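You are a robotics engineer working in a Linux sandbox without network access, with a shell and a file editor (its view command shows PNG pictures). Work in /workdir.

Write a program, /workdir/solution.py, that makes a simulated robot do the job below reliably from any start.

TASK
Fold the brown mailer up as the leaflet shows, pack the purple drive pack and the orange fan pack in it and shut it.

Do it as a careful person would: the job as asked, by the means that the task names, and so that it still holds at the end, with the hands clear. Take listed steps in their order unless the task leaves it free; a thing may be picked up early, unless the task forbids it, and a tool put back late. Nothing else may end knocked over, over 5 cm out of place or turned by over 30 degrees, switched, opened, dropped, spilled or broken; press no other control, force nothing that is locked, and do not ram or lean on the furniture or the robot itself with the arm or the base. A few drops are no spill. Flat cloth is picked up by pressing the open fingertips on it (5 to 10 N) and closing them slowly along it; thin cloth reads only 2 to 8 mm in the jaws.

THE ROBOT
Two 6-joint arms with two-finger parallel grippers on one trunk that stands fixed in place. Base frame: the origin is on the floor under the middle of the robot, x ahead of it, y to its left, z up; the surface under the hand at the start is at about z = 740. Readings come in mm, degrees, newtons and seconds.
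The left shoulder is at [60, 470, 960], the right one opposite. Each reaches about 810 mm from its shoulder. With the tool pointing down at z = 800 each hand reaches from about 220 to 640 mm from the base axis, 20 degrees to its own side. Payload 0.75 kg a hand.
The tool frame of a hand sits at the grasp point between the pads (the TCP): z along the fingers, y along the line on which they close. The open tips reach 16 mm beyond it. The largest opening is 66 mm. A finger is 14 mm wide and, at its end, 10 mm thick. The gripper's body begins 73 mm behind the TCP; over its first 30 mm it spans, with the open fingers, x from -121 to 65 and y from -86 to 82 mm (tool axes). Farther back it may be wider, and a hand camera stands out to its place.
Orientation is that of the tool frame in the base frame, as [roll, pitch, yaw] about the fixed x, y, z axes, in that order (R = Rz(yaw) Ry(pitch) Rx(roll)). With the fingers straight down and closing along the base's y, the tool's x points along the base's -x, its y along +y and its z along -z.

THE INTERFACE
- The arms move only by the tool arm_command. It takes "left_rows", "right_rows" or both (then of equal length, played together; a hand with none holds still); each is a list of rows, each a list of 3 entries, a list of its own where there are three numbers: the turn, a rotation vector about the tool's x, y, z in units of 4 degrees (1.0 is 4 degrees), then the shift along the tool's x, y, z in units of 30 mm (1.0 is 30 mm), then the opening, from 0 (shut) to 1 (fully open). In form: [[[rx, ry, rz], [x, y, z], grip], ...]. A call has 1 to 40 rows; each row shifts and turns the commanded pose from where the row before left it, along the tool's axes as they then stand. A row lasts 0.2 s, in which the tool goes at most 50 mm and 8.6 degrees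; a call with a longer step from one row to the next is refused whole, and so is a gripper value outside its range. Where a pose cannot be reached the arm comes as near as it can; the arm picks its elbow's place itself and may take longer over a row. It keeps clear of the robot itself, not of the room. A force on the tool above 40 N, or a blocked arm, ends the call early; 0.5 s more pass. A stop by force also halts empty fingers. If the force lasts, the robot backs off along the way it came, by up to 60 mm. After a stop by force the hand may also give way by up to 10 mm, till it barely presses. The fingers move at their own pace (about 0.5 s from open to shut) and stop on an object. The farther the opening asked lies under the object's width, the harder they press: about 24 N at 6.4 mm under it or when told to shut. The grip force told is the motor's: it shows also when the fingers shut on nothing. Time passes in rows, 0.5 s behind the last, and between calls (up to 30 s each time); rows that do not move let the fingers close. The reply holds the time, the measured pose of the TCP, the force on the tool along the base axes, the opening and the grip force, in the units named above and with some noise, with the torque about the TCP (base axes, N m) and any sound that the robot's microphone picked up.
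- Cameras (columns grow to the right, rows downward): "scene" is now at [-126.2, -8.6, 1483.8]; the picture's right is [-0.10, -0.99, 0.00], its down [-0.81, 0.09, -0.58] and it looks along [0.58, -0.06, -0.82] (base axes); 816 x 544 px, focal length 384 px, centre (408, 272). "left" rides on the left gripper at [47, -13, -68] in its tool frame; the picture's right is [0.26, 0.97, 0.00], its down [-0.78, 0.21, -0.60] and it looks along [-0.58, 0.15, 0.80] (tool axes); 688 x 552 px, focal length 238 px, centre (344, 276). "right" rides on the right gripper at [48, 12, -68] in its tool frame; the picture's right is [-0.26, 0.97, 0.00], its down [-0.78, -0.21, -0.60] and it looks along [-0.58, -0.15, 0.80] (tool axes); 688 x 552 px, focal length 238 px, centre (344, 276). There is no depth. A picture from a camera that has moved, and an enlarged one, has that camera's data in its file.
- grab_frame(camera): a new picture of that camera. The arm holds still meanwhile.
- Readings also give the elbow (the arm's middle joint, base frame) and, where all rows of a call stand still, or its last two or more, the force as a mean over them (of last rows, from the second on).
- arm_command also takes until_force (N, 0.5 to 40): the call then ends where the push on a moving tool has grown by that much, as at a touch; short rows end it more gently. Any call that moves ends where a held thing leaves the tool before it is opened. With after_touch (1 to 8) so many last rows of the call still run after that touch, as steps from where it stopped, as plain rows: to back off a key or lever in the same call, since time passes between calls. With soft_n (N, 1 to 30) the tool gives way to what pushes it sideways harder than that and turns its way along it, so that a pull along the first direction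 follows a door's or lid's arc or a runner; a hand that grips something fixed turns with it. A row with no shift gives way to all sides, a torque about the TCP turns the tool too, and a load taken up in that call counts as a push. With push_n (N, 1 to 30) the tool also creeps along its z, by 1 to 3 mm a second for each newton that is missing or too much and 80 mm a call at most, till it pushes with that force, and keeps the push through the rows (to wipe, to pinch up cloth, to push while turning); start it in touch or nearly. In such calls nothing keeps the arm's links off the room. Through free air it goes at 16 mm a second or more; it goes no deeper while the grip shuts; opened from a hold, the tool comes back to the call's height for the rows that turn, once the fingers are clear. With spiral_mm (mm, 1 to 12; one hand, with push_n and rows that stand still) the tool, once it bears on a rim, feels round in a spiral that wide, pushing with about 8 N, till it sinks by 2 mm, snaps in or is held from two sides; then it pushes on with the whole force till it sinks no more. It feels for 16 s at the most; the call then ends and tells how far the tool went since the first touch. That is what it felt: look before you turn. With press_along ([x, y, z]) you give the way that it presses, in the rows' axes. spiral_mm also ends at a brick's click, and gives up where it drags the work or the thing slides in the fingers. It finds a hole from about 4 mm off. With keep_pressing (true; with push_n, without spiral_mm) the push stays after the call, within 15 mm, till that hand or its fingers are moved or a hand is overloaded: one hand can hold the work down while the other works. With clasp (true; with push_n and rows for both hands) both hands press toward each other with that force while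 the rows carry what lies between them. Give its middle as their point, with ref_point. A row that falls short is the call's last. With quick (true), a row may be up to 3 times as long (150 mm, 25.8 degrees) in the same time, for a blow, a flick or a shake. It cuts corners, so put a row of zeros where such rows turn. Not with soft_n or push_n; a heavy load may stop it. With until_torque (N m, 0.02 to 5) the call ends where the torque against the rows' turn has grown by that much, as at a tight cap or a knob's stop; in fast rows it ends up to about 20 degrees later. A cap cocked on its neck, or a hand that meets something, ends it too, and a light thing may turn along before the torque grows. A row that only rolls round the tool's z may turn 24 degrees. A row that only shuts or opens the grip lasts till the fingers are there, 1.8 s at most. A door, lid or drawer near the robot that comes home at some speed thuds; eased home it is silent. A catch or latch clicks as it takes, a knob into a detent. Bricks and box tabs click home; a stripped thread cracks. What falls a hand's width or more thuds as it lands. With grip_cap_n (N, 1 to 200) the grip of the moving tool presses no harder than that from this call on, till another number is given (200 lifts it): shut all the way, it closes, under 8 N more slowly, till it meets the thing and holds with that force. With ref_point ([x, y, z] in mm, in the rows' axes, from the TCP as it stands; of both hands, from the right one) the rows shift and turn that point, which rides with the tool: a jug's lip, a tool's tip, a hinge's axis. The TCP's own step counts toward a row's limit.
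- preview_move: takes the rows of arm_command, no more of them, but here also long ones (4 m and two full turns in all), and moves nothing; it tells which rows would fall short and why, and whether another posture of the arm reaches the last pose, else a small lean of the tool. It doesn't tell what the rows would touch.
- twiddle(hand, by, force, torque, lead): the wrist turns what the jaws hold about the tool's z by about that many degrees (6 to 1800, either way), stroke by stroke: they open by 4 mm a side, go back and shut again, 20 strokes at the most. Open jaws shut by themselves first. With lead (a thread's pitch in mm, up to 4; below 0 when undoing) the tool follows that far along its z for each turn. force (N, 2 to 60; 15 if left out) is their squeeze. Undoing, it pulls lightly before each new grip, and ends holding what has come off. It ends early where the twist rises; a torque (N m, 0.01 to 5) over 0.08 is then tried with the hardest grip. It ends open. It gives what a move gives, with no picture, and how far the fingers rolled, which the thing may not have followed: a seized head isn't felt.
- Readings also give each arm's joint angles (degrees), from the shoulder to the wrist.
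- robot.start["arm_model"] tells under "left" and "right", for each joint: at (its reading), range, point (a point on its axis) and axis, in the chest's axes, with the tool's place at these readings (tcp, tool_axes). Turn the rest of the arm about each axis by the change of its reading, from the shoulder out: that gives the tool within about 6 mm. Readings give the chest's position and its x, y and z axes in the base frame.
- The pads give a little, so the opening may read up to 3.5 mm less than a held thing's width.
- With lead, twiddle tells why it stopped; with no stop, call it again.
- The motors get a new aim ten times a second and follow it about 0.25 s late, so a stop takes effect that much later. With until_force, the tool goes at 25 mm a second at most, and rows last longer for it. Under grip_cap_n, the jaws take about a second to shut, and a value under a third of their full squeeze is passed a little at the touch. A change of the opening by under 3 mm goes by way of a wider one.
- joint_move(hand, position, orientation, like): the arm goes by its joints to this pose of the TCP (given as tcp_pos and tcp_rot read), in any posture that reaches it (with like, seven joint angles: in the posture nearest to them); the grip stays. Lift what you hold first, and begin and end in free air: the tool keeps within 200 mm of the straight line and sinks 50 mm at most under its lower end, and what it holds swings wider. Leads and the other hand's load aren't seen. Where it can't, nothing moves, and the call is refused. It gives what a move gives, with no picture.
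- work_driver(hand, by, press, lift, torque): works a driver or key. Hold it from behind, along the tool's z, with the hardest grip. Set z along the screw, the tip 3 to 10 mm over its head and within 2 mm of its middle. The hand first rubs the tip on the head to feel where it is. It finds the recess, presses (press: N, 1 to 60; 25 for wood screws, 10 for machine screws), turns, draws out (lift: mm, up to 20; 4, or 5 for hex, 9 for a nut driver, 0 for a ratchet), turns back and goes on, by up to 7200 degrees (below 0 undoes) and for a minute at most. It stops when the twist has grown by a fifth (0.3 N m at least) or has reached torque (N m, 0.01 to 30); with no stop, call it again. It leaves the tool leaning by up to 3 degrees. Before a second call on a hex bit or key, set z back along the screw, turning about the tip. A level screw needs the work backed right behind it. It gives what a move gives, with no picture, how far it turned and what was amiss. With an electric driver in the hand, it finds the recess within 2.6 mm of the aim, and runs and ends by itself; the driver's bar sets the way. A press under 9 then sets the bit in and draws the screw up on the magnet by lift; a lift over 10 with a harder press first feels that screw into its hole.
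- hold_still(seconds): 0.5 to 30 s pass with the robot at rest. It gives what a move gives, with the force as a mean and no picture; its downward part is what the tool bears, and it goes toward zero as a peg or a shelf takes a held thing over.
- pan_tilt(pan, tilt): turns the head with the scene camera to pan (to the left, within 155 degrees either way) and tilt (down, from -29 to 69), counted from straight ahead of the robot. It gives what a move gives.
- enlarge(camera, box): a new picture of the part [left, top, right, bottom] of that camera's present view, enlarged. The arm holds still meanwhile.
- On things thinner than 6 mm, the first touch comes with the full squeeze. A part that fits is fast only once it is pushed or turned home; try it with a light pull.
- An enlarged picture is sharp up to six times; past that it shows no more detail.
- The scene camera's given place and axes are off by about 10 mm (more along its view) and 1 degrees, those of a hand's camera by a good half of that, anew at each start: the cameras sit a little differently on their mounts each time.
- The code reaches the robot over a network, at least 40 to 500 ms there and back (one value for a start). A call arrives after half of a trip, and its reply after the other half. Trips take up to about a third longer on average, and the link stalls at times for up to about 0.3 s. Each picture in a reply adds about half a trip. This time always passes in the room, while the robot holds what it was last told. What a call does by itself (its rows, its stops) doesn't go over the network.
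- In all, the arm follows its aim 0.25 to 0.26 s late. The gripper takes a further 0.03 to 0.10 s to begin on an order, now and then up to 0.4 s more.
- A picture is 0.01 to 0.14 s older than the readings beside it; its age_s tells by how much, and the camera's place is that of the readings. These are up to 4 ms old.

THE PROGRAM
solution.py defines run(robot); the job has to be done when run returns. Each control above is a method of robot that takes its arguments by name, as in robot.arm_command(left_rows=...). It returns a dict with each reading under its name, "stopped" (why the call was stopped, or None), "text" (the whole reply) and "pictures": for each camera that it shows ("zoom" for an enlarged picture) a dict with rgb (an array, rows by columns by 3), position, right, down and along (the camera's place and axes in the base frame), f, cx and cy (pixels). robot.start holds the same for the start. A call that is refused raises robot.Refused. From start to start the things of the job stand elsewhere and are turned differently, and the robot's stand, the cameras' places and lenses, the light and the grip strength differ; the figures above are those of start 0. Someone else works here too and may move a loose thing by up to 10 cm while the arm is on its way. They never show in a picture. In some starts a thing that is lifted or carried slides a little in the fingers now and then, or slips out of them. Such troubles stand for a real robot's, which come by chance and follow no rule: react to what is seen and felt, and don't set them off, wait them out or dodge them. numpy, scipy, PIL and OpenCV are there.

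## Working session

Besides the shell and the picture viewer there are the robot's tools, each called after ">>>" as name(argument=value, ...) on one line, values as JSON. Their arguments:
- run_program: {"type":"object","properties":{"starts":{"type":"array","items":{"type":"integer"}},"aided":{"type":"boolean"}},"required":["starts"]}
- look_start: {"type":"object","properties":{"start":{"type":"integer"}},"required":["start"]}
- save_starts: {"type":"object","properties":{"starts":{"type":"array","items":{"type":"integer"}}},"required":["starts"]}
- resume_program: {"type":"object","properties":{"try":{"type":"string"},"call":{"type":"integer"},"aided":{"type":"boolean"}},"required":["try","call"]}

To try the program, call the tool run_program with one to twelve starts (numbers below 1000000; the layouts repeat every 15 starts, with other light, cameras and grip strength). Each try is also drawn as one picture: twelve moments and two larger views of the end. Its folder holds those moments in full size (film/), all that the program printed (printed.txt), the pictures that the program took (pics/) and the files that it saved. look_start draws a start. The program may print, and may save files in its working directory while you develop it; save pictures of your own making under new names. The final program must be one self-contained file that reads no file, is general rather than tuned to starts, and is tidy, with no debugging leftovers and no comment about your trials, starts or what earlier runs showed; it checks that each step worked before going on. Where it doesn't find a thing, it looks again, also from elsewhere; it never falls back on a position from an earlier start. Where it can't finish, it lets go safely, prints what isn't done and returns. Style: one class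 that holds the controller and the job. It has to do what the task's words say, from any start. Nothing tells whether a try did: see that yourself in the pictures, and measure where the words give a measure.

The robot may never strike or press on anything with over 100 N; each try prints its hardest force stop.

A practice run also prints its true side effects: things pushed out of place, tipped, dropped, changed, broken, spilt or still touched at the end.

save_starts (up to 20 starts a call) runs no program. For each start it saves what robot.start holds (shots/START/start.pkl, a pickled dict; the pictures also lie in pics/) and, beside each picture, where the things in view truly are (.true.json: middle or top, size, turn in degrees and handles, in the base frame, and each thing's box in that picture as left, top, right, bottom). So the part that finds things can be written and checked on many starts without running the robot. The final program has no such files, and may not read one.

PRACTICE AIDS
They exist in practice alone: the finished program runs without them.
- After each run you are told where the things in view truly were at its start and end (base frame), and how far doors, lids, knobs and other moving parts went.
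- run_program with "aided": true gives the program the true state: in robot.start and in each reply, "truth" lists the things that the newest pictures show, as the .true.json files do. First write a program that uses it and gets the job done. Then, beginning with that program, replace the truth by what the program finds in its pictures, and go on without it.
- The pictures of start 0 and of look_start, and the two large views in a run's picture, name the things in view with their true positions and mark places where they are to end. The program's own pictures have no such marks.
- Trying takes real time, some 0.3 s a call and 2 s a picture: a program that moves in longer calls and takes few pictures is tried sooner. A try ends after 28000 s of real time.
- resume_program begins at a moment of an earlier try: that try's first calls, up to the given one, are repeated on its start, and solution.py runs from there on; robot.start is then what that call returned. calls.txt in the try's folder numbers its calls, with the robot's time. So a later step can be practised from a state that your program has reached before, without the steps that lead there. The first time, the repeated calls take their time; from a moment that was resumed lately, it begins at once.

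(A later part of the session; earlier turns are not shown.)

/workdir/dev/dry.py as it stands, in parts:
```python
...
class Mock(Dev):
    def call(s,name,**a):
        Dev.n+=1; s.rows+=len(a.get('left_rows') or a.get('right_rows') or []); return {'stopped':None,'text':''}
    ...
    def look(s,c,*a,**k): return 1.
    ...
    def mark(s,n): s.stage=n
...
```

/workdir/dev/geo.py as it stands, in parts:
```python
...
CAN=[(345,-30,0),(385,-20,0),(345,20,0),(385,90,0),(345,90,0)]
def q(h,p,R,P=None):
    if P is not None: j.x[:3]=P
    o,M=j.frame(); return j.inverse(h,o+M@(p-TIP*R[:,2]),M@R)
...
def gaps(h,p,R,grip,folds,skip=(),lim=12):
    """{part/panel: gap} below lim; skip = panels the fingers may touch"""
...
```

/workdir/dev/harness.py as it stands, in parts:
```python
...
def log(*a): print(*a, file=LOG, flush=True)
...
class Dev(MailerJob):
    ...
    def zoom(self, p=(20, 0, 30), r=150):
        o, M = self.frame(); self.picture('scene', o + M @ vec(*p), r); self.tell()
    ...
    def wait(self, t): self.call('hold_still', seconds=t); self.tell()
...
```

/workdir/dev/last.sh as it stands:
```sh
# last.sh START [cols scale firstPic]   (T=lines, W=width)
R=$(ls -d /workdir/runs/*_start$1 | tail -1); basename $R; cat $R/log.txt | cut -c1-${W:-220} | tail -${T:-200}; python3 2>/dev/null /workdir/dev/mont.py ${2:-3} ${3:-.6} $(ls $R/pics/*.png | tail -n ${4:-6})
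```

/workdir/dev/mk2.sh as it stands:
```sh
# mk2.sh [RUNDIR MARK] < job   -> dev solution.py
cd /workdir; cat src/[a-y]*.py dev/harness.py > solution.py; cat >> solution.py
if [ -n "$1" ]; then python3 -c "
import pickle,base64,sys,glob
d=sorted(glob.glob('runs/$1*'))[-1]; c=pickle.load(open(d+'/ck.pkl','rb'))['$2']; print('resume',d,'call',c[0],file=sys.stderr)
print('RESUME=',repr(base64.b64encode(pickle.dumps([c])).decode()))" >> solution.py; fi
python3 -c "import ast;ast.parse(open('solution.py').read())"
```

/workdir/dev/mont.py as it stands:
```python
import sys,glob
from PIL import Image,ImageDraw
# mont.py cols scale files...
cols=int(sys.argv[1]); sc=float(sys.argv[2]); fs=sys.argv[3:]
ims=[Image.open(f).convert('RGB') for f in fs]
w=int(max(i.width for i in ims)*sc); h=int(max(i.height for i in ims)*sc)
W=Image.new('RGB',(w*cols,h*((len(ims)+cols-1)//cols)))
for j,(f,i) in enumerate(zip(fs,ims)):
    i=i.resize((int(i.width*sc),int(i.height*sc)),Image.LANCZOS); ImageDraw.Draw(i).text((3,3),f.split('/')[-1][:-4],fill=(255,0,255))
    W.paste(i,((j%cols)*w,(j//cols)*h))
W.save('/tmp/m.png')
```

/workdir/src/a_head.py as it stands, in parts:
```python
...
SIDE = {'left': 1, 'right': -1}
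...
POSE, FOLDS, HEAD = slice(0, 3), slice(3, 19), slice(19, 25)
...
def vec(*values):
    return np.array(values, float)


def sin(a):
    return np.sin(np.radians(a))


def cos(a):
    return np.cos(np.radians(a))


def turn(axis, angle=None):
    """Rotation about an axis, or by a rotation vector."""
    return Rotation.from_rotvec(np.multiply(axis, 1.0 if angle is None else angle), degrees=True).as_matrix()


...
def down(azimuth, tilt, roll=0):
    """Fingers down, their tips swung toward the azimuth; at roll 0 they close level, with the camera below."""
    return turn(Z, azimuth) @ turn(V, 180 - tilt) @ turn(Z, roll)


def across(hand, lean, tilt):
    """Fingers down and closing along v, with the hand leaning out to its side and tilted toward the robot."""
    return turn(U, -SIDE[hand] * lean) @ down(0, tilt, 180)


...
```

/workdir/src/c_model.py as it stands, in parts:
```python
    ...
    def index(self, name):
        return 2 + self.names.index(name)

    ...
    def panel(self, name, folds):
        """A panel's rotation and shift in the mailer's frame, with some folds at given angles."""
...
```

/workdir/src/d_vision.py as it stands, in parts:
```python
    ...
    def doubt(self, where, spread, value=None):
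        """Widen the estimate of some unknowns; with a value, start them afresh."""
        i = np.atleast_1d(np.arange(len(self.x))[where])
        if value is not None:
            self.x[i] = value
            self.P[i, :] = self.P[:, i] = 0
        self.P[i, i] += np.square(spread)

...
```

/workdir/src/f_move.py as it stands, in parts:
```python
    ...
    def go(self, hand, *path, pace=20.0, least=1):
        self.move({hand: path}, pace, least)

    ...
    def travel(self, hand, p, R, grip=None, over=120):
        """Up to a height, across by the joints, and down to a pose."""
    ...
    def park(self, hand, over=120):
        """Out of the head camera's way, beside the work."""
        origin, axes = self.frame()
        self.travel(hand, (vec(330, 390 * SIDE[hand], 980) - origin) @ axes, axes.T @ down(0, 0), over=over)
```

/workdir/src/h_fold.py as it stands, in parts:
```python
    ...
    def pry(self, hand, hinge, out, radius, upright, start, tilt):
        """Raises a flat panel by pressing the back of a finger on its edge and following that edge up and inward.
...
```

View /tmp/m.png

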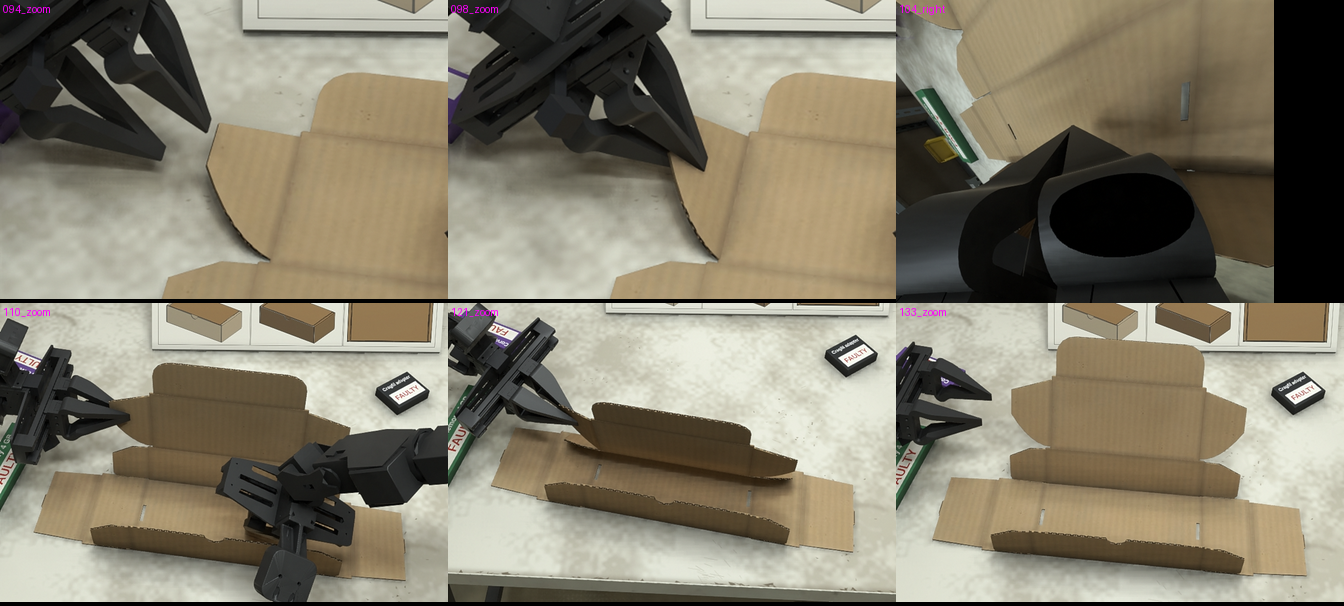

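```bash
cd /workdir
cat >> src/d_vision.py <<'E'

    def expect(self, folds, spread=8):
        for name, angle in folds.items():
            self.doubt(self.index(name), spread, angle)
E
cat >> src/h_fold.py <<'E'

    def on_wing(self, hand, back, lid, wing=0, grip=0, press=0, v=110):
        """The pose in which a hand pinches its wing, or the lid through it, from the side."""
        s = SIDE[hand]
        R, t = self.panel(hand + ' wing', {'back': back, 'lid': lid, hand + ' wing': wing})
        return R @ vec(158, v * s, 1) + t, R @ down(-90 * s, 90, -90 * s), grip, -press * Z

    def hold_lid(self, hand):
        """Pinches the standing lid from the side, sets the back wall upright and presses the mailer down by it."""
        back, lid = self.angle('back'), self.angle('lid')
        self.travel(hand, *self.on_wing(hand, back, lid, v=165)[:2], 40, over=130)
        self.look(hand)
        back, lid = self.angle('back'), self.angle('lid')
        self.go(hand, self.on_wing(hand, back, lid, 0, 40, v=150), self.on_wing(hand, back, lid, 0, 30, v=68), pace=12)
        self.go(hand, self.on_wing(hand, back, lid, 0, 0, v=68), least=4)
        self.go(hand, self.on_wing(hand, back, lid, 0, 0, 4, v=68), self.on_wing(hand, 90, -22, 0, 0, 10, v=68), pace=4, least=2)
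        self.expect({'back': 90, 'lid': -22}, 3)

    def free_lid(self, hand):
        self.go(hand, self.on_wing(hand, 88, -15, 0, 0, v=68), least=3)
        self.go(hand, self.on_wing(hand, 88, -15, 0, 40, v=68), least=3)
        self.go(hand, self.on_wing(hand, 88, -15, 0, 40, v=165))
E
cat > /tmp/job.py <<'E'
def job(j):
    h,o,s='right','left',-1
    j.expect({'front':85,'back':83,'lid':-12,'left wing':0}); j.doubt(POSE,(6,6,3))
    j.look('scene'); j.hold_lid(o); j.doubt(POSE,(3,3,2)); j.look('scene'); j.mark('held')
    def arc(a,r=35,z=22): return (vec(48.5-r*sin(a),s*(93.5+r*cos(a)),z),across(h,12*cos(min(a,90)),22))
    j.travel(h,vec(72,150*s,50),arc(0)[1],0,over=100); j.look(h)
    j.go(h,(vec(72,150*s,22),),arc(-35,40),pace=8)
    for A in ((-15,0,15),(30,45),(60,75),(90,105),(120,),(130,)): j.go(h,*[arc(a) for a in A],pace=5)
    j.wait(10); j.zoom((30,-70,30),90)
    j.go(h,arc(110,45,30),arc(90,50,70),pace=8); j.wait(3)
    j.expect({h+' back ear':80})
    R=down(-90*s,8)
    def arc(a,w,r=33,z=26):
        c=vec(-48.5+r*sin(a),s*(93.5+r*cos(a)),z); return (c-(5+w/2)*U,R,w)
    j.travel(h,arc(-40,0)[0],R,0,over=90)
    for A in (((-20,0),(0,0),(15,10)),((30,20),(45,30)),((60,36),(75,40)),((90,40),(105,36)),((120,27),),((135,20),)): j.go(h,*[arc(*a) for a in A],pace=5)
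    j.wait(10); j.zoom((-30,-70,30),90)
    j.go(h,arc(110,45,45,35),arc(90,50,50,75),pace=8); j.wait(3)
    j.expect({h+' front ear':80}); j.park(h); j.look('scene')
    j.mark('ears')
E
bash dev/mk2.sh 031 back < /tmp/job.py; python3 dev/dry.py
```

```text
[391.  12.  -6.] 51s  resume runs/031_start10 call 102
```

>>> resume_program(try="031_start10", call=102, aided=true)

```text
start 10: the program ran to its end; ended at 390 s after 39 calls; force stops 0; side effects: return box lid is still touched; return box left dust is still touched; picture: runs/032_start10/film.png
truly, at the start (base frame, mm): brown mailer middle [392.0, 6.0, 741.0], turned -96.0 degrees; purple drive pack middle [620.0, 278.0, 748.0], turned 66.0 degrees; brown mailer inside top [396.0, 6.0, 742.0], turned -96.0 degrees; orange fan pack middle [399.0, -386.0, 748.0], turned 79.0 degrees; brown mailer right front ear middle [306.0, -100.0, 741.0], turned to -0.0 degrees (shut 90.0, open 0.0); brown mailer right wall top middle [376.0, -147.0, 741.0], turned to -0.0 degrees (shut 90.0, open 0.0); brown mailer right inner wall middle [373.0, -177.0, 741.0], turned to -0.0 degrees (shut 90.0, open 0.0); brown mailer right outer wall middle [379.0, -117.0, 741.0], turned to -0.0 degrees (shut 90.0, open 0.0); brown mailer right back ear middle [455.0, -115.0, 741.0], turned to 0.0 degrees (shut 90.0, open 0.0); brown mailer front wall middle [316.0, 14.0, 741.0], turned to 0.0 degrees (shut 90.0, open 0.0); brown mailer back wall middle [468.0, -2.0, 741.0], turned to -0.0 degrees (shut 90.0, open 0.0); brown mailer right lid wing middle [533.0, -117.0, 741.0], turned to 0.0 degrees (shut 90.0, open 0.0); brown mailer lid middle [543.0, -10.0, 741.0], turned to -0.0 degrees (shut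 90.0, open 0.0); brown mailer left front ear middle [330.0, 128.0, 741.0], turned to -0.0 degrees (shut 90.0, open 0.0); brown mailer left outer wall middle [405.0, 130.0, 741.0], turned to -0.0 degrees (shut 90.0, open 0.0); black adapter pack middle [603.0, -237.0, 748.0], turned -55.0 degrees
truly, at the end (base frame, mm): brown mailer middle [398.0, 6.0, 741.0], turned -93.0 degrees; purple drive pack middle [620.0, 278.0, 748.0], turned 66.0 degrees; brown mailer inside top [402.0, 6.0, 742.0], turned -93.0 degrees; orange fan pack middle [399.0, -386.0, 748.0], turned 79.0 degrees; brown mailer left lid wing middle [468.0, 111.0, 842.0], turned to 0.4 degrees (shut 90.0, open 0.0); brown mailer left back ear middle [451.0, 118.0, 767.0], turned to -0.8 degrees (shut 90.0, open 0.0); brown mailer lid middle [462.0, 3.0, 841.0], turned to -24.8 degrees (shut 90.0, open 0.0); brown mailer tuck flap middle [490.0, 2.0, 907.0], turned to 0.2 degrees (shut 90.0, open 0.0); brown mailer back wall middle [445.0, 4.0, 769.0], turned to 92.2 degrees (shut 90.0, open 0.0); brown mailer left outer wall middle [404.0, 130.0, 741.0], turned to 0.8 degrees (shut 90.0, open 0.0); brown mailer left wall top middle [406.0, 160.0, 742.0], turned to 0.6 degrees (shut 90.0, open 0.0); brown mailer left front ear middle [350.0, 123.0, 767.0], turned to -0.7 degrees (shut 90.0, open 0.0); brown mailer left inner wall middle [407.0, 190.0, 743.0], turned to -0.0 degrees (shut 90.0, open 0.0); brown mailer front wall middle [344.0, 9.0, 768.0], turned to 78.5 degrees (shut 90.0, open 0.0); brown mailer right lid wing middle [454.0, -105.0, 843.0], turned to 10.2 degrees (shut 90.0, open 0.0); brown mailer right back ear middle [420.0, -89.0, 766.0], turned to 87.5 degrees (shut 90.0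, open 0.0)
truly, parts that move: brown mailer right front ear turns from 90 (shut) to 0 (open) degrees: -0 at the start, -0.9 to 149.6 on the way, 89.2 at the end; brown mailer right wall top turns from 90 (shut) to 0 (open) degrees: -0 at the start, -0 to 4.3 on the way, 1.1 at the end; brown mailer right inner wall turns from 90 (shut) to 0 (open) degrees: -0 at the start, -0 to -0 on the way, -0 at the end; brown mailer right outer wall turns from 90 (shut) to 0 (open) degrees: -0 at the start, -3.5 to 0.3 on the way, 0 at the end; brown mailer right back ear turns from 90 (shut) to 0 (open) degrees: 0 at the start, -1.4 to 147.7 on the way, 87.5 at the end; brown mailer front wall turns from 90 (shut) to 0 (open) degrees: 0 at the start, 0 to 102.9 on the way, 78.5 at the end; brown mailer back wall turns from 90 (shut) to 0 (open) degrees: -0 at the start, -0 to 138.4 on the way, 92.2 at the end; brown mailer right lid wing turns from 90 (shut) to 0 (open) degrees: 0 at the start, -9.4 to 10.2 on the way, 10.2 at the end
```

```bash
cd /workdir; bash dev/last.sh 10 3 .55 6
```

```text
032_start10
#103 v0 scene 0.92 pose[389.7   6.5  -3.4] d[-1.6 -5.1  2.8] | base[ 0 -5  1] 0 F=83 B=79 lid=-9 
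#107 v1 left 0.57 pose[390.    6.8  -3.4] d[ 0.3  0.3 -0. ] | base[-1 -5  1] 0 F=83 B=79 lid=-9 
#108 l[ 78  68 106] e[ 0.2  0.3 -1.2] F[ 1  1 -1] w30.3 | base[-1 -5  1] 0 F=83 B=79 lid=-9 Rbe=-1
#109 l[ 78  68 106] e[-0.7  0.2 -1.9] F[-2  1  0] w1.3 | base[ 0 -5  1] 0 F=83 B=78 lid=-8 Rbe=-1
#110 l[ 69  68 107] e[-1.7  0.2 -2. ] F[-1 -1 10] w1.3 | base[ 0 -5  1] 0 F=83 B=91 lid=-24 Rbe=-1
#111 v2 scene 0.92 pose[389.9   6.8  -3.4] d[-0.  0.  0.] | base[ 0 -5  1] 0 F=83 B=91 lid=-24 Rbe=-1 
== held call 111 t=303
#114 v3 right 0.67 pose[390.    6.4  -3.3] d[ 0.  -0.5  0. ] | base[ 0 -4  1] 0 B=90 lid=-23 Rbe=-1 
#115 r[  71 -126   22] e[ 10.4 -14.5  -2. ] F[  2 -11   2] w0.0 | base[-2  0  1] -1 B=86 lid=-19 Rbe=-1 Rw=-9
#116 r[  39 -127   22] e[ 1.7  0.1 -0.4] F[ 0 -1 -1] w0.0 | base[-2  0  1] 0 B=86 lid=-19 Rbe=36 Rw=10
#117 r[  24 -118   22] e[2.  0.8 0.6] F[ 0 -1  0] w0.0 | base[-2  0  1] 0 B=86 lid=-19 Rbe=61 Rw=10
#118 r[  15 -103   22] e[ 0.4 -0.1  0. ] F[-1 -3 -1] w0.0 | base[-2  0  1] 0 F=83 B=86 lid=-19 Rbe=86 Rw=10
#119 r[ 15 -84  22] e[ 0.  -0.  -0.2] F[ 0 -1 -1] w0.0 | base[-2  0  1] 0 F=83 B=86 lid=-19 Rbe=120 Rw=10
#120 r[ 18 -76  22] e[0.1 0.  0.4] F[-1  0  0] w0.0 | base[-2  0  1] 0 F=83 B=86 lid=-19 Rbe=136 Rw=10
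#121 r[ 22 -71  22] e[0.3 0.8 0. ] F[1 3 0] w0.0 | base[-2  0  1] 0 F=83 B=85 lid=-19 Rbe=148 Rw=10
#122 | base[-2 -1  1] 0 F=83 B=85 lid=-19 Rbe=147 Rw=10
#123 | base[-2 -1  1] 0 F=83 B=85 lid=-19 Rw=10
#124 r[ -1 -94  70] e[-1.3  1.4 -1.4] F[0 3 0] w0.0 | base[-3 -2  1] 0 F=83 B=85 lid=-19 Rw=10
#129 r[ -50 -125   26] e[-3.7  1.  -0.9] F[-1 -1  1] w9.6 | base[-3 -2  1] 0 F=96 B=85 lid=-18 Rfe=21 Rw=10
#130 r[ -45 -117   26] e[-2.3 -4.8 -0.5] F[-5 -9  4] w28.9 | base[9 0 1] 1 F=99 B=92 lid=-25 Rfe=22 Ro=-1 Rt=2 Rw=10
#131 r[ -42 -102   26] e[ -0.2 -11.6  -0.4] F[-10 -19   9] w38.3 | base[16  6  2] 1 tilt1 F=103 B=92 lid=-25 Rfe=23 Ro=-4 Rt=4
#132 r[-40 -85  26] e[ -0.6 -15.7  -4.4] F[ -8 -20   5] w34.8 | base[20 13  1] 1 F=97 B=92 lid=-24 Lw=2 Rfe=27 Ro=-1 Rt=2
#133 r[-38 -77  26] e[ 1.6  0.4 -1. ] F[2 3 0] w27.1 | base[9 2 1] 0 F=81 B=92 lid=-25 Rfe=131 Rt=1 Rw=10
#134 r[-40 -70  26] e[ 1.1 -0.6 -0.7] F[ 0  0 -1] w20.1 | base[9 2 1] 0 F=82 B=92 lid=-25 Rfe=149 Rt=1 Rw=10
#135 | base[9 1 1] 0 F=83 B=92 lid=-25 Rfe=150 Rt=1 Rw=10
#137 r[-29 -93  75] e[ 0.2 -0.3 -2.1] F[-2 -1 -1] w50.6 | base[8 1 1] 0 F=78 B=92 lid=-25 Rfe=89 Rt=1 Rw=10
#141 v4 scene 0.30 pose[390.    6.4  -3.3] d[0. 0. 0.] | base[8 0 1] 0 F=78 B=92 lid=-25 Rbe=88 Rw=10 | EST F=85 lid=-21 Rfe=80 Rbe=80
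== ears call 141 t=390
```

View /tmp/m.png

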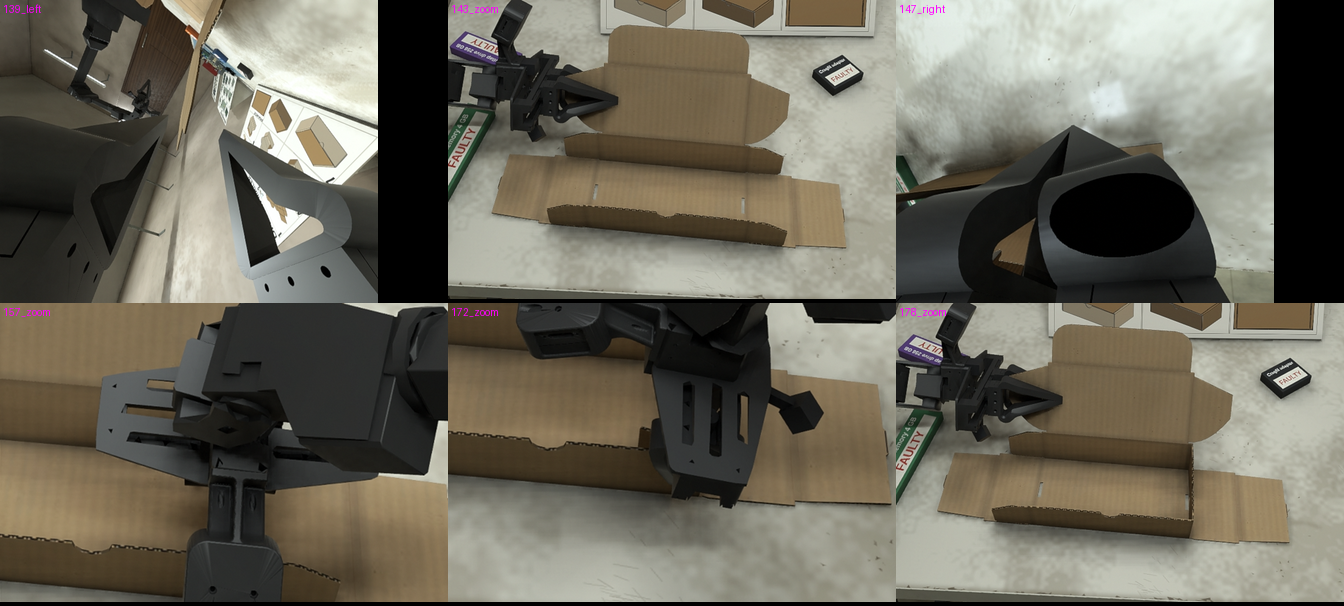

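```bash
cd /workdir
cat >> src/h_fold.py <<'E'

    def fold_ear(self, hand, wall, reach=130, seconds=10):
        """Sweeps an ear round with a leaning finger, low down so that its wall is not bent."""
        s, out = SIDE[hand], (-1 if wall == 'front' else 1)

        def pose(angle, radius=33, height=13):
            azimuth = -80 if wall == 'front' else np.interp(angle, (30, 120), (-90, -68))
            return vec(out * (48.5 - radius * sin(angle)), s * (93.5 + radius * cos(angle)), height), down(s * azimuth, 42)

        p, R = pose(-40, 42)
        self.travel(hand, p + vec(0, 35 * s, 45), R, 0, over=100)
        self.look(hand)
        self.go(hand, (p,), pace=10)
        self.go(hand, *[pose(a) for a in np.linspace(-20, reach, 11)], pace=5)
        self.call('hold_still', seconds=seconds)
        self.go(hand, *[pose(a) for a in np.linspace(reach, 50, 6)], pose(45, 45, 25), pose(30, 70, 60), pace=8)
        self.expect({f'{hand} {wall} ear': 85}, 10)
E
cat > /tmp/job.py <<'E'
def job(j):
    h,o,s='right','left',-1
    j.fold_ear(h,'back'); j.fold_ear(h,'front'); j.park(h); j.doubt(POSE,(4,4,2)); j.expect({'front':85},5); j.look('scene')
    j.free_lid(o); j.park(o); j.doubt(POSE,(4,4,2)); j.expect({'back':82,'lid':-12},6); j.look('scene')
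    j.hold_lid(h); j.doubt(POSE,(3,3,2)); j.look('scene')
    j.fold_ear(o,'back'); j.fold_ear(o,'front'); j.park(o); j.doubt(POSE,(4,4,2)); j.expect({'front':85},5); j.look('scene')
    j.mark('ears')
E
bash dev/mk2.sh 032 held < /tmp/job.py; python3 dev/dry.py
```

```text
[390.   7.  -3.] 117s  resume runs/032_start10 call 111
```

>>> resume_program(try="032_start10", call=111, aided=true)

```text
start 10: the program ran to its end; ended at 493 s after 51 calls; force stops 0; side effects: return box lid is still touched; return box right dust is still touched; picture: runs/033_start10/film.png
truly, at the start (base frame, mm): brown mailer middle [392.0, 6.0, 741.0], turned -96.0 degrees; purple drive pack middle [620.0, 278.0, 748.0], turned 66.0 degrees; brown mailer inside top [396.0, 6.0, 742.0], turned -96.0 degrees; orange fan pack middle [399.0, -386.0, 748.0], turned 79.0 degrees; brown mailer right front ear middle [306.0, -100.0, 741.0], turned to -0.0 degrees (shut 90.0, open 0.0); brown mailer right wall top middle [376.0, -147.0, 741.0], turned to -0.0 degrees (shut 90.0, open 0.0); brown mailer right inner wall middle [373.0, -177.0, 741.0], turned to -0.0 degrees (shut 90.0, open 0.0); brown mailer right outer wall middle [379.0, -117.0, 741.0], turned to -0.0 degrees (shut 90.0, open 0.0); brown mailer right back ear middle [455.0, -115.0, 741.0], turned to 0.0 degrees (shut 90.0, open 0.0); brown mailer front wall middle [316.0, 14.0, 741.0], turned to 0.0 degrees (shut 90.0, open 0.0); brown mailer back wall middle [468.0, -2.0, 741.0], turned to -0.0 degrees (shut 90.0, open 0.0); brown mailer right lid wing middle [533.0, -117.0, 741.0], turned to 0.0 degrees (shut 90.0, open 0.0); brown mailer lid middle [543.0, -10.0, 741.0], turned to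 -0.0 degrees (shut 90.0, open 0.0); brown mailer left front ear middle [330.0, 128.0, 741.0], turned to -0.0 degrees (shut 90.0, open 0.0); brown mailer left outer wall middle [405.0, 130.0, 741.0], turned to -0.0 degrees (shut 90.0, open 0.0); black adapter pack middle [603.0, -237.0, 748.0], turned -55.0 degrees
truly, at the end (base frame, mm): brown mailer middle [384.0, 1.0, 741.0], turned -93.0 degrees; purple drive pack middle [620.0, 278.0, 748.0], turned 66.0 degrees; brown mailer inside top [388.0, 1.0, 742.0], turned -93.0 degrees; orange fan pack middle [399.0, -386.0, 748.0], turned 79.0 degrees; brown mailer right lid wing middle [449.0, -111.0, 841.0], turned to -0.1 degrees (shut 90.0, open 0.0); brown mailer lid middle [454.0, -2.0, 840.0], turned to -20.1 degrees (shut 90.0, open 0.0); brown mailer right back ear middle [408.0, -95.0, 768.0], turned to 87.2 degrees (shut 90.0, open 0.0); brown mailer tuck flap middle [483.0, -4.0, 907.0], turned to 0.1 degrees (shut 90.0, open 0.0); brown mailer back wall middle [434.0, -1.0, 769.0], turned to 86.8 degrees (shut 90.0, open 0.0); brown mailer right front ear middle [346.0, -93.0, 771.0], turned to 83.0 degrees (shut 90.0, open 0.0); brown mailer right outer wall middle [377.0, -123.0, 741.0], turned to 0.3 degrees (shut 90.0, open 0.0); brown mailer right wall top middle [376.0, -153.0, 741.0], turned to -0.0 degrees (shut 90.0, open 0.0); brown mailer right inner wall middle [374.0, -183.0, 741.0], turned to -0.0 degrees (shut 90.0, open 0.0); brown mailer front wall middle [330.0, 4.0, 768.0], turned to 79.1 degrees (shut 90.0, open 0.0); brown mailer left lid wing middle [460.0, 106.0, 841.0], turned to -0.1 degrees (shut 90.0, open 0.0); brown mailer left back ear middle [417.0, 94.0, 768.0], turned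 to 85.8 degrees (shut 90.0, open 0.0)
truly, parts that move: brown mailer right front ear turns from 90 (shut) to 0 (open) degrees: -0 at the start, -0.8 to 140.9 on the way, 83 at the end; brown mailer right wall top turns from 90 (shut) to 0 (open) degrees: -0 at the start, -0 to -0 on the way, -0 at the end; brown mailer right inner wall turns from 90 (shut) to 0 (open) degrees: -0 at the start, -0 to -0 on the way, -0 at the end; brown mailer right outer wall turns from 90 (shut) to 0 (open) degrees: -0 at the start, -0 to 0.3 on the way, 0.3 at the end; brown mailer right back ear turns from 90 (shut) to 0 (open) degrees: 0 at the start, -1.4 to 150.3 on the way, 87.2 at the end; brown mailer front wall turns from 90 (shut) to 0 (open) degrees: 0 at the start, 0 to 83.3 on the way, 79.1 at the end; brown mailer back wall turns from 90 (shut) to 0 (open) degrees: -0 at the start, -0 to 90.9 on the way, 86.8 at the end; brown mailer right lid wing turns from 90 (shut) to 0 (open) degrees: 0 at the start, -0.1 to 1 on the way, -0.1 at the end
```

```bash
cd /workdir; W=170 bash dev/last.sh 10 3 .55 3
```

```text
033_start10
#114 v0 right 0.85 pose[390.1   6.3  -3.3] d[ 0.2 -0.5  0. ] | base[ 0 -4  1] 0 B=90 lid=-23 Rbe=-1 
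#115 r[  75 -126   13] e[1.3 1.2 0.9] F[ 0  0 -1] w0.0 | 
#116 r[ 23 -72  13] e[ 1.8 -0.8 -0.3] F[ 1  0 -2] w0.0 | base[-1 -4  1] 0 F=83 B=89 lid=-22 Rbe=150
#118 r[  14 -154   60] e[-0.1 -0.4 -1.7] F[-1  0  0] w0.0 | base[-1 -4  1] 0 B=89 lid=-22 Rbe=87
#122 v1 right 0.81 pose[389.8   5.9  -3.3] d[-0.3 -0.4 -0. ] | base[-1 -4  1] 0 B=89 lid=-22 Rbe=87 | EST Rbe=80
#123 r[ -75 -126   13] e[-0.2 -0.1 -0.4] F[-1  0 -1] w0.0 | base[-1 -4  1] 0 F=83 B=89 lid=-22 Rbe=87
#124 r[-23 -72  13] e[1.8 0.4 0.3] F[ 1  1 -1] w0.0 | base[-1 -4  1] 0 F=80 B=88 lid=-22 Rfe=141 Rbe=87
#126 r[ -14 -154   60] e[-1.   0.7 -0.9] F[ 0  0 -1] w0.0 | base[-2 -4  1] 0 B=88 lid=-21 Rfe=83 Rbe=87
#129 v2 scene 0.87 pose[388.6   6.   -2.9] d[-1.2  0.2  0.4] | base[ 0 -4  1] -0 F=79 B=87 lid=-21 Rbe=87 | EST F=83 Rbe=79
#130 l[ 66  68 108] e[ 0.   1.  -1.4] F[-1  1  0] w1.6 | base[ 0 -4  2] -0 F=79 B=86 lid=-13 Rbe=87
#131 l[ 66  68 108] e[-0.7 -0.5 -0.9] F[ 0 -1 -1] w39.7 | base[-1 -4  1] -0 F=79 B=79 lid=-13 Rbe=87
#132 l[ 66 165 108] e[-1.8  1.  -3. ] F[ 1  0 -1] w39.7 | base[-1 -4  1] -0 F=79 B=79 lid=-13
#136 v3 scene 0.90 pose[387.    5.8  -2.6] d[-1.5 -0.2  0.3] | base[ 0 -4  1] -0 | EST F=83 Rbe=80
#140 v4 right 0.47 pose[387.2   5.   -2.5] d[ 0.2 -0.8  0.1] | base[ 0 -3  1] -1 F=79 B=79 lid=-13 Rfe=83 Rbe=87 | EST F=83 Rbe=80
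#141 r[ 82 -68 105] e[-0.1  1.1 -0.7] F[1 1 0] w29.7 | 
#142 r[ 82 -68 105] e[-0.6  0.7 -0.2] F[0 0 1] w1.4 | base[ 0 -3  1] -1 F=79 B=78 lid=-12 Rfe=83 Rbe=87
#143 r[ 69 -68 107] e[ 0.7 -0.1 -1.3] F[3 2 9] w1.4 | base[-1 -4  1] -1 F=79 B=88 lid=-21 Rfe=83 Rbe=87
#144 v5 scene 0.90 pose[386.3   4.6  -2.7] d[-0.9 -0.4 -0.2] | base[ 0 -4  1] -0 F=79 B=88 lid=-21 Rfe=83 Rbe=87 | EST F=83 Rbe=80
#147 v6 left 0.69 pose[386.1   4.8  -2.6] d[-0.2  0.2  0. ] | base[ 0 -4  1] -0 B=89 lid=-22 Rfe=83 Rbe=87 | EST F=83 Rbe=80
#148 l[ 75 126  13] e[ 0.1  0.8 -0.2] F[ 2 -1 -2] w0.0 | 
#149 l[23 72 13] e[-1.6  2.1 -1.7] F[-1  1  0] w0.0 | base[-1 -4  1] -0 F=79 B=88 lid=-22 Lbe=142 Rbe=87
#151 l[ 14 154  60] e[-1.7  1.4 -0.4] F[-2  1  0] w0.0 | base[-1 -4  1] -0 B=88 lid=-21 Lbe=86 Rfe=83 Rbe=87
#155 v7 left 0.88 pose[386.    4.5  -2.6] d[-0.1 -0.3  0.1] | base[-1 -4  1] -0 B=88 lid=-21 Lbe=86 Rfe=83 Rbe=87 | EST F=83 Lbe=72 Rbe=80
#156 l[-75 126  13] e[-0.3  0.2  0.4] F[0 0 0] w0.0 | 
#157 l[-23  72  13] e[0.5 1.4 0.1] F[ 0  0 -1] w0.0 | base[-2 -4  1] -0 F=80 B=88 lid=-21 Lfe=140 Lbe=86 Rbe=87
#159 l[-13 154  60] e[-0.4  0.4  0.7] F[ 1  0 -1] w0.0 | base[-2 -4  1] -0 B=87 lid=-20 Lfe=83 Lbe=86 Rfe=83 Rbe=87
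#162 v8 scene 0.87 pose[383.5   4.3  -2.7] d[-2.5 -0.2 -0.2] | base[ 1 -3  1] -0 F=79 B=87 lid=-20 Lbe=86 Rfe=83 Rbe=87 | EST F=83 Lbe=78 Rbe=79
== ears call 162 t=492
```

View /tmp/m.png

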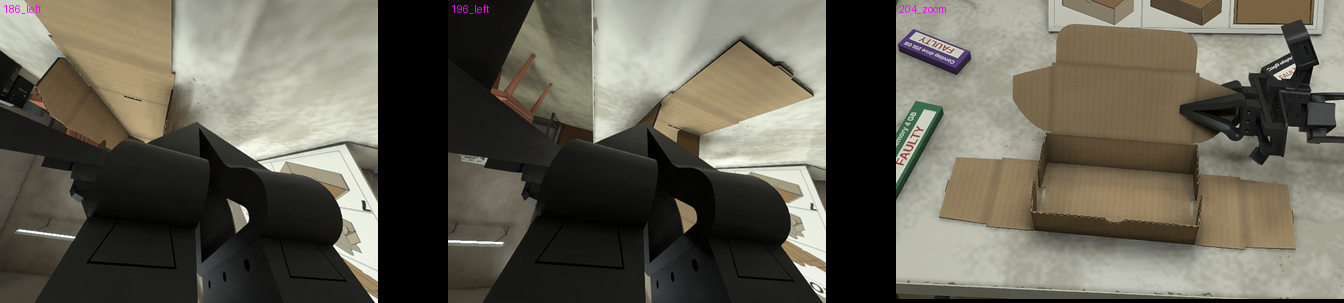

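```bash
cd /workdir
cat > /tmp/job.py <<'E'
def job(j):
    h,o,s='left','right',1
    pose=j.pry(h,(0,156.4*s),s*V,55.9,down(0,8,180),-15,5)
    def at(v,z,lean,w):
        return vec(0,s*(v+w/2*cos(lean)),z-w/2*sin(lean)),across(h,lean,8),w
    for k,P in enumerate(((170,62,10,0),(145,79,15,10),(115,88,20,30),(92,88,25,50),(76,80,25,52),(66,68,25,44),(63,56,22,38),(66,42,14,33),(76,31,5,22),(86,24,0,11))):
        j.go(h,at(*P),pace=5)
        if k in (2,5): j.zoom((0,90,50),100)
    j.go(h,(vec(0,93.3*s,22),None,0),least=4); j.zoom((0,90,50),100)
    j.go(h,(vec(0,93.3*s,22),None,24),least=3); j.go(h,(vec(0,93.3*s,90),)); j.park(h); j.zoom((0,60,50),120)
    j.mark('side1')
E
bash dev/mk2.sh 033 ears < /tmp/job.py; python3 dev/dry.py
```

```text
[384.   4.  -3.] 44s  resume runs/033_start10 call 162
```

>>> resume_program(try="033_start10", call=162, aided=true)

```text
start 10: the program ran to its end; ended at 554 s after 27 calls; force stops 0; side effects: return box lid is still touched; return box right dust is still touched; picture: runs/034_start10/film.png
truly, at the start (base frame, mm): brown mailer middle [392.0, 6.0, 741.0], turned -96.0 degrees; purple drive pack middle [620.0, 278.0, 748.0], turned 66.0 degrees; brown mailer inside top [396.0, 6.0, 742.0], turned -96.0 degrees; orange fan pack middle [399.0, -386.0, 748.0], turned 79.0 degrees; brown mailer right front ear middle [306.0, -100.0, 741.0], turned to -0.0 degrees (shut 90.0, open 0.0); brown mailer right wall top middle [376.0, -147.0, 741.0], turned to -0.0 degrees (shut 90.0, open 0.0); brown mailer right inner wall middle [373.0, -177.0, 741.0], turned to -0.0 degrees (shut 90.0, open 0.0); brown mailer right outer wall middle [379.0, -117.0, 741.0], turned to -0.0 degrees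 (shut 90.0, open 0.0); brown mailer right back ear middle [455.0, -115.0, 741.0], turned to 0.0 degrees (shut 90.0, open 0.0); brown mailer front wall middle [316.0, 14.0, 741.0], turned to 0.0 degrees (shut 90.0, open 0.0); brown mailer back wall middle [468.0, -2.0, 741.0], turned to -0.0 degrees (shut 90.0, open 0.0); brown mailer right lid wing middle [533.0, -117.0, 741.0], turned to 0.0 degrees (shut 90.0, open 0.0); brown mailer lid middle [543.0, -10.0, 741.0], turned to -0.0 degrees (shut 90.0, open 0.0); brown mailer left front ear middle [330.0, 128.0, 741.0], turned to -0.0 degrees (shut 90.0, open 0.0); brown mailer left outer wall middle [405.0, 130.0, 741.0], turned to -0.0 degrees (shut 90.0, open 0.0); black adapter pack middle [603.0, -237.0, 748.0], turned -55.0 degrees
truly, at the end (base frame, mm): brown mailer middle [381.0, 1.0, 741.0], turned -93.0 degrees; purple drive pack middle [620.0, 278.0, 748.0], turned 66.0 degrees; brown mailer inside top [385.0, 1.0, 742.0], turned -93.0 degrees; orange fan pack middle [399.0, -386.0, 748.0], turned 79.0 degrees; brown mailer right lid wing middle [451.0, -111.0, 841.0], turned to -0.1 degrees (shut 90.0, open 0.0); brown mailer lid middle [456.0, -3.0, 840.0], turned to -15.0 degrees (shut 90.0, open 0.0); brown mailer right back ear middle [407.0, -94.0, 770.0], turned to 87.5 degrees (shut 90.0, open 0.0); brown mailer tuck flap middle [485.0, -4.0, 906.0], turned to 0.1 degrees (shut 90.0, open 0.0); brown mailer back wall middle [433.0, -1.0, 769.0], turned to 81.7 degrees (shut 90.0, open 0.0); brown mailer right front ear middle [344.0, -93.0, 770.0], turned to 83.1 degrees (shut 90.0, open 0.0); brown mailer right outer wall middle [374.0, -122.0, 741.0], turned to 0.2 degrees (shut 90.0,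 open 0.0); brown mailer right wall top middle [373.0, -153.0, 741.0], turned to -0.0 degrees (shut 90.0, open 0.0); brown mailer right inner wall middle [371.0, -182.0, 741.0], turned to -0.0 degrees (shut 90.0, open 0.0); brown mailer front wall middle [328.0, 4.0, 768.0], turned to 80.5 degrees (shut 90.0, open 0.0); brown mailer left lid wing middle [462.0, 105.0, 841.0], turned to -0.1 degrees (shut 90.0, open 0.0); brown mailer left back ear middle [418.0, 95.0, 770.0], turned to 85.0 degrees (shut 90.0, open 0.0)
truly, parts that move: brown mailer right front ear turns from 90 (shut) to 0 (open) degrees: -0 at the start, -0.8 to 140.6 on the way, 83.1 at the end; brown mailer right wall top turns from 90 (shut) to 0 (open) degrees: -0 at the start, -0 to -0 on the way, -0 at the end; brown mailer right inner wall turns from 90 (shut) to 0 (open) degrees: -0 at the start, -0 to -0 on the way, -0 at the end; brown mailer right outer wall turns from 90 (shut) to 0 (open) degrees: -0 at the start, -0 to 0.3 on the way, 0.2 at the end; brown mailer right back ear turns from 90 (shut) to 0 (open) degrees: 0 at the start, -1.4 to 151 on the way, 87.5 at the end; brown mailer front wall turns from 90 (shut) to 0 (open) degrees: 0 at the start, 0 to 83.3 on the way, 80.5 at the end; brown mailer back wall turns from 90 (shut) to 0 (open) degrees: -0 at the start, -0 to 90.9 on the way, 81.7 at the end; brown mailer right lid wing turns from 90 (shut) to 0 (open) degrees: 0 at the start, -0.2 to 0.6 on the way, -0.1 at the end
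```

```bash
cd /workdir; W=170 bash dev/last.sh 10 2 .7 4
```

```text
034_start10
#165 v0 left 0.83 pose[383.8   4.3  -2.8] d[ 0.3 -0.  -0. ] | base[ 0 -2  1] -0 B=87 lid=-20 Lfe=85 Rfe=83 Rbe=88 | EST F=83 Lbe=78 Rbe=79
#166 l[  0 228   5] e[ 1.6 -1.1  2.1] F[ 1 -2 -1] w0.2 | base[ 0 -2  1] -0 B=87 lid=-20 Lbe=85 Rfe=83 Rbe=88
#167 l[  0 228   4] e[-1.9  1.  -0. ] F[0 1 0] w0.2 | base[ 0 -2  1] -0 B=86 lid=-20 Lfe=85 Rfe=83 Rbe=88
#168 l[  0 222   4] e[-0.7 -1.2 -0.5] F[1 4 0] w0.2 | base[ 0 -2  1] -0 B=86 lid=-20 Lfe=85 Lbe=85 Rfe=83 Rbe=88
#169 l[  0 195  42] e[1.1 1.6 3.3] F[-2  2  0] w0.2 | base[ 0 -2  1] -0 B=86 lid=-19 Lfe=84 Lbe=85 Lt=26 Li=29 Rbe=88
#170 l[  0 170  62] e[-0.1 -0.3  2.6] F[0 1 0] w0.2 | base[ 0 -3  1] -0 B=86 lid=-19 Lfe=84 Lbe=85 Lo=10 Lt=33 Li=40 Rfe=83 Rbe=88
#171 l[  0 150  78] e[ 1.  -1.2  2.1] F[ 0  0 -1] w9.0 | base[ 0 -2  1] -0 B=86 lid=-19 Lfe=84 Lbe=85 Lo=29 Lt=35 Li=40 Rfe=83 Rbe=88
#172 l[  0 129  83] e[ 0.8 -1.6  2.6] F[ 1  0 -1] w30.0 | base[ 0 -2  1] -0 B=86 lid=-19 Lfe=84 Lbe=85 Lo=51 Lt=34 Li=38 Rfe=83 Rbe=88
#174 l[  0 115  77] e[-0.4  1.2  1.2] F[-1  1  0] w50.0 | base[ 0 -2  1] -0 B=85 lid=-19 Lfe=84 Lbe=85 Lo=62 Lt=34 Li=40 Rfe=83 Rbe=88
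#175 l[  0 100  69] e[ 0.7 -0.6  2.2] F[-1  1 -1] w51.8 | base[ 0 -2  1] -0 B=85 lid=-19 Lfe=85 Lbe=87 Lo=71 Lt=37 Li=42 Rfe=83 Rbe=88
#176 l[ 0 86 59] e[ 1.6 -4.4  8.2] F[-2  0  4] w44.1 | base[ 0 -2  1] -0 F=79 B=85 lid=-19 Lfe=88 Lbe=89 Lo=84 Lt=36 Li=39 Rbe=88
#178 l[ 0 81 49] e[ 2.2 -6.7 16.2] F[-3  1 10] w37.7 | base[ 0 -2  1] -0 F=79 B=85 lid=-18 Lfe=113 Lbe=139 Lo=95 Lt=33 Li=35 Rbe=88
#179 l[ 0 82 38] e[ 1.6 -0.6  3. ] F[ 3 -2  1] w32.9 | base[ 0 -3  1] -0 F=79 B=84 lid=-17 Lfe=89 Lbe=89 Lo=88 Lt=69 Li=54 Rbe=88
#180 l[ 0 87 30] e[ 1.6 -1.8  4.6] F[ 1 -2  1] w22.6 | base[ 0 -3  1] -0 F=80 B=84 lid=-17 Lfe=89 Lbe=89 Lo=88 Lt=73 Li=75 Rbe=88
#181 l[ 0 91 24] e[ 1.  -1.5  4.3] F[0 0 0] w11.3 | base[-1 -3  1] -0 F=80 B=84 lid=-17 Lfe=90 Lbe=89 Lo=90 Lt=71 Li=100 Rbe=88
#182 l[ 0 93 22] e[ 1.3 -1.4  5.4] F[1 1 8] w5.9 | base[ 0 -3  1] -0 F=80 B=84 lid=-17 Lfe=90 Lbe=90 Lo=90 Lt=71 Li=109 Rbe=88
#184 l[ 0 93 22] e[-0.9 -0.1  1.1] F[-2  1 -1] w23.8 | base[-1 -3  1] -0 F=81 B=84 lid=-17 Lfe=89 Lbe=89 Lo=89 Lt=64 Li=103 Rbe=88
#185 l[ 0 93 90] e[ 0.2 -0.9  1.4] F[1 0 0] w23.7 | base[-3 -3  1] -0 B=82 lid=-16 Lfe=85 Lbe=85 Lo=50 Lt=39 Li=60 Rfe=83 Rbe=88
#189 | base[-3 -3  1] -0 F=80 B=82 lid=-15 Lbe=85 Rfe=83 Rbe=88
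== side1 call 189 t=553
```

View /tmp/m.png

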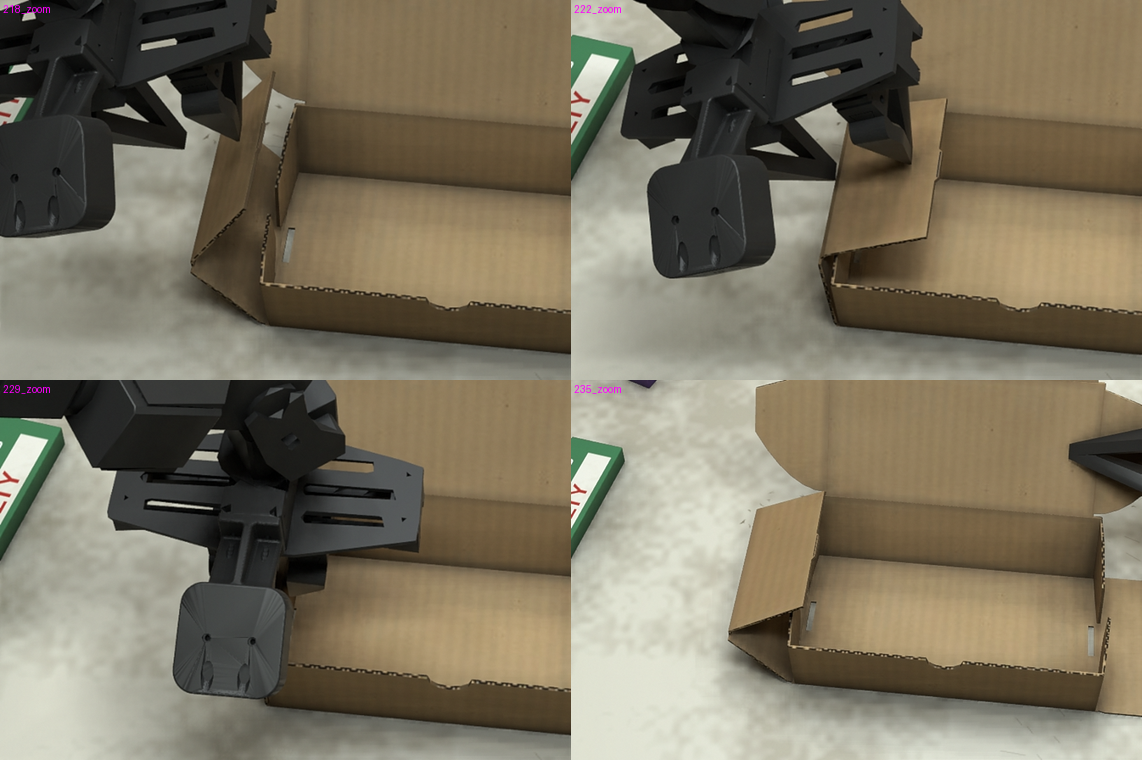

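```bash
cd /workdir; cat > /tmp/job.py <<'E'
def job(j):
    h,o,s='left','right',1
    j.verbose=False
    j.go(o,j.on_wing(o,90,-22,0,0,10,v=68),pace=3)
    pose=j.pry(h,(0,156.4*s),s*V,55.9,down(0,8,180),-15,5)
    def at(v,z,lean,w):
        return vec(0,s*(v+w/2*cos(lean)),z-w/2*sin(lean)),across(h,lean,8),w
    j.go(h,*[at(*P) for P in ((170,62,10,0),(145,79,15,10),(115,88,22,40),(92,88,28,66))],pace=6)
    j.verbose=True
    for P in ((76,80,30,66),(66,68,28,52),(62,56,22,41),(66,42,14,33),(76,31,5,22)): j.go(h,at(*P),pace=5)
    j.mark('near')
    def test(n):
        j.go(h,at(79,28,0,19),least=3); log('tried',n)
        if j.A['left top']+j.A['left inner']>172: 
            j.go(h,(vec(0,90*s,90),)); j.park(h); j.zoom((0,60,50),120); j.mark('side1'); return True
    j.go(h,at(84,28,0,13),pace=2)
    for w in (10,8.5,7.5): j.go(h,at(97-w,28,0,w),least=2)
    j.go(h,at(89.5,16,0,7.5),pace=2)
    j.go(h,at(93.3,16,0,0),least=4)
    if test('A'): return
    j.go(h,at(91.5,30,0,5),least=4); j.go(h,at(91.5,14,0,5),pace=2)
    if test('B'): return
    j.go(h,at(93.3,16,0,0),least=4); j.go(h,at(93.3,16,-8,0),at(93.3,16,8,0),at(93.3,16,0,0),least=4)
    if test('C'): return
E
bash dev/mk2.sh 033 ears < /tmp/job.py; python3 dev/dry.py 2>&1 | tail -1
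```

```text
[384.   4.  -3.] 17s FAILED the left hand cannot reach [  0. 121.  73.] q=[  38.   23.  111.   43.   27. -175.] [846] resume runs/033_start10 call 162
```

```bash
cd /workdir/dev; python3 - <<'E'
from geo import *
h='left'; f={'back':90,'lid':-22,'front':85}
for lean in (20,30):
 for tilt in (-5,0,8):
  for yaw in (0,10,20):
    R=turn(Z,yaw)@across(h,lean,tilt); p=vec(0,104,63)
    print(lean,tilt,yaw,[tuple(q(h,p,R,P)[4:].round().astype(int).tolist()) for P in CAN],gaps(h,p,R,66,f))
E
```

```text
20 -5 0 [(44, -151), (48, -154), (42, -159), (45, -170), (41, -170)] {'cube/left wing': 10}
20 -5 10 [(39, -140), (43, -144), (37, -148), (40, -161), (36, -161)] {}
20 -5 20 [(35, -127), (39, -132), (32, -136), (35, -151), (31, -150)] {}
20 0 0 [(38, -147), (42, -151), (35, -156), (38, -169), (34, -168)] {}
20 0 10 [(34, -134), (37, -138), (31, -142), (34, -158), (30, -157)] {}
20 0 20 [(31, -118), (34, -124), (28, -127), (29, -145), (25, -142)] {}
20 8 0 [(28, -137), (31, -143), (25, -146), (27, -166), (23, -164)] {}
20 8 10 [(27, -118), (29, -125), (23, -126), (23, -149), (19, -144)] {}
20 8 20 [(27, -98), (29, -107), (23, -105), (21, -128), (18, -120)] {}
30 -5 0 [(38, -171), (42, -171), (38, -180), (43, 171), (39, 169)] {'cube/left wing': 11}
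30 -5 10 [(31, -162), (35, -163), (31, -173), (37, 177), (33, 174)] {}
30 -5 20 [(24, -151), (28, -153), (24, -164), (30, -177), (26, 180)] {}
30 0 0 [(31, -170), (35, -171), (31, 180), (37, 169), (33, 166)] {}
30 0 10 [(24, -158), (28, -160), (24, -171), (30, 176), (26, 172)] {}
30 0 20 [(18, -140), (22, -145), (17, -158), (23, -176), (19, 179)] {}
30 8 0 [(19, -166), (24, -169), (19, 178), (26, 163), (22, 159)] {}
30 8 10 [(14, -143), (18, -151), (13, -166), (19, 171), (15, 165)] {}
30 8 20 [(11, -104), (14, -120), (8, -128), (12, -175), (8, 176)] {}
```

```bash
cd /workdir; python3 - <<'E'
s=open('/tmp/job.py').read()
s=s.replace("across(h,lean,8),w","turn(Z,s*max(lean-8,0)*.8)@across(h,lean,5),w")
s=s.replace("(115,88,22,40),(92,88,28,66)","(115,88,20,40),(92,88,20,66)").replace("(76,80,30,66),(66,68,28,52),(62,56,22,41),(66,42,14,33)","(76,80,20,66),(66,68,20,62),(62,57,19,46),(66,42,12,33)")
open('/tmp/job.py','w').write(s)
E
bash dev/mk2.sh 033 ears < /tmp/job.py; python3 dev/dry.py 2>&1 | tail -1
```

```text
[384.   4.  -3.] 46s  resume runs/033_start10 call 162
```

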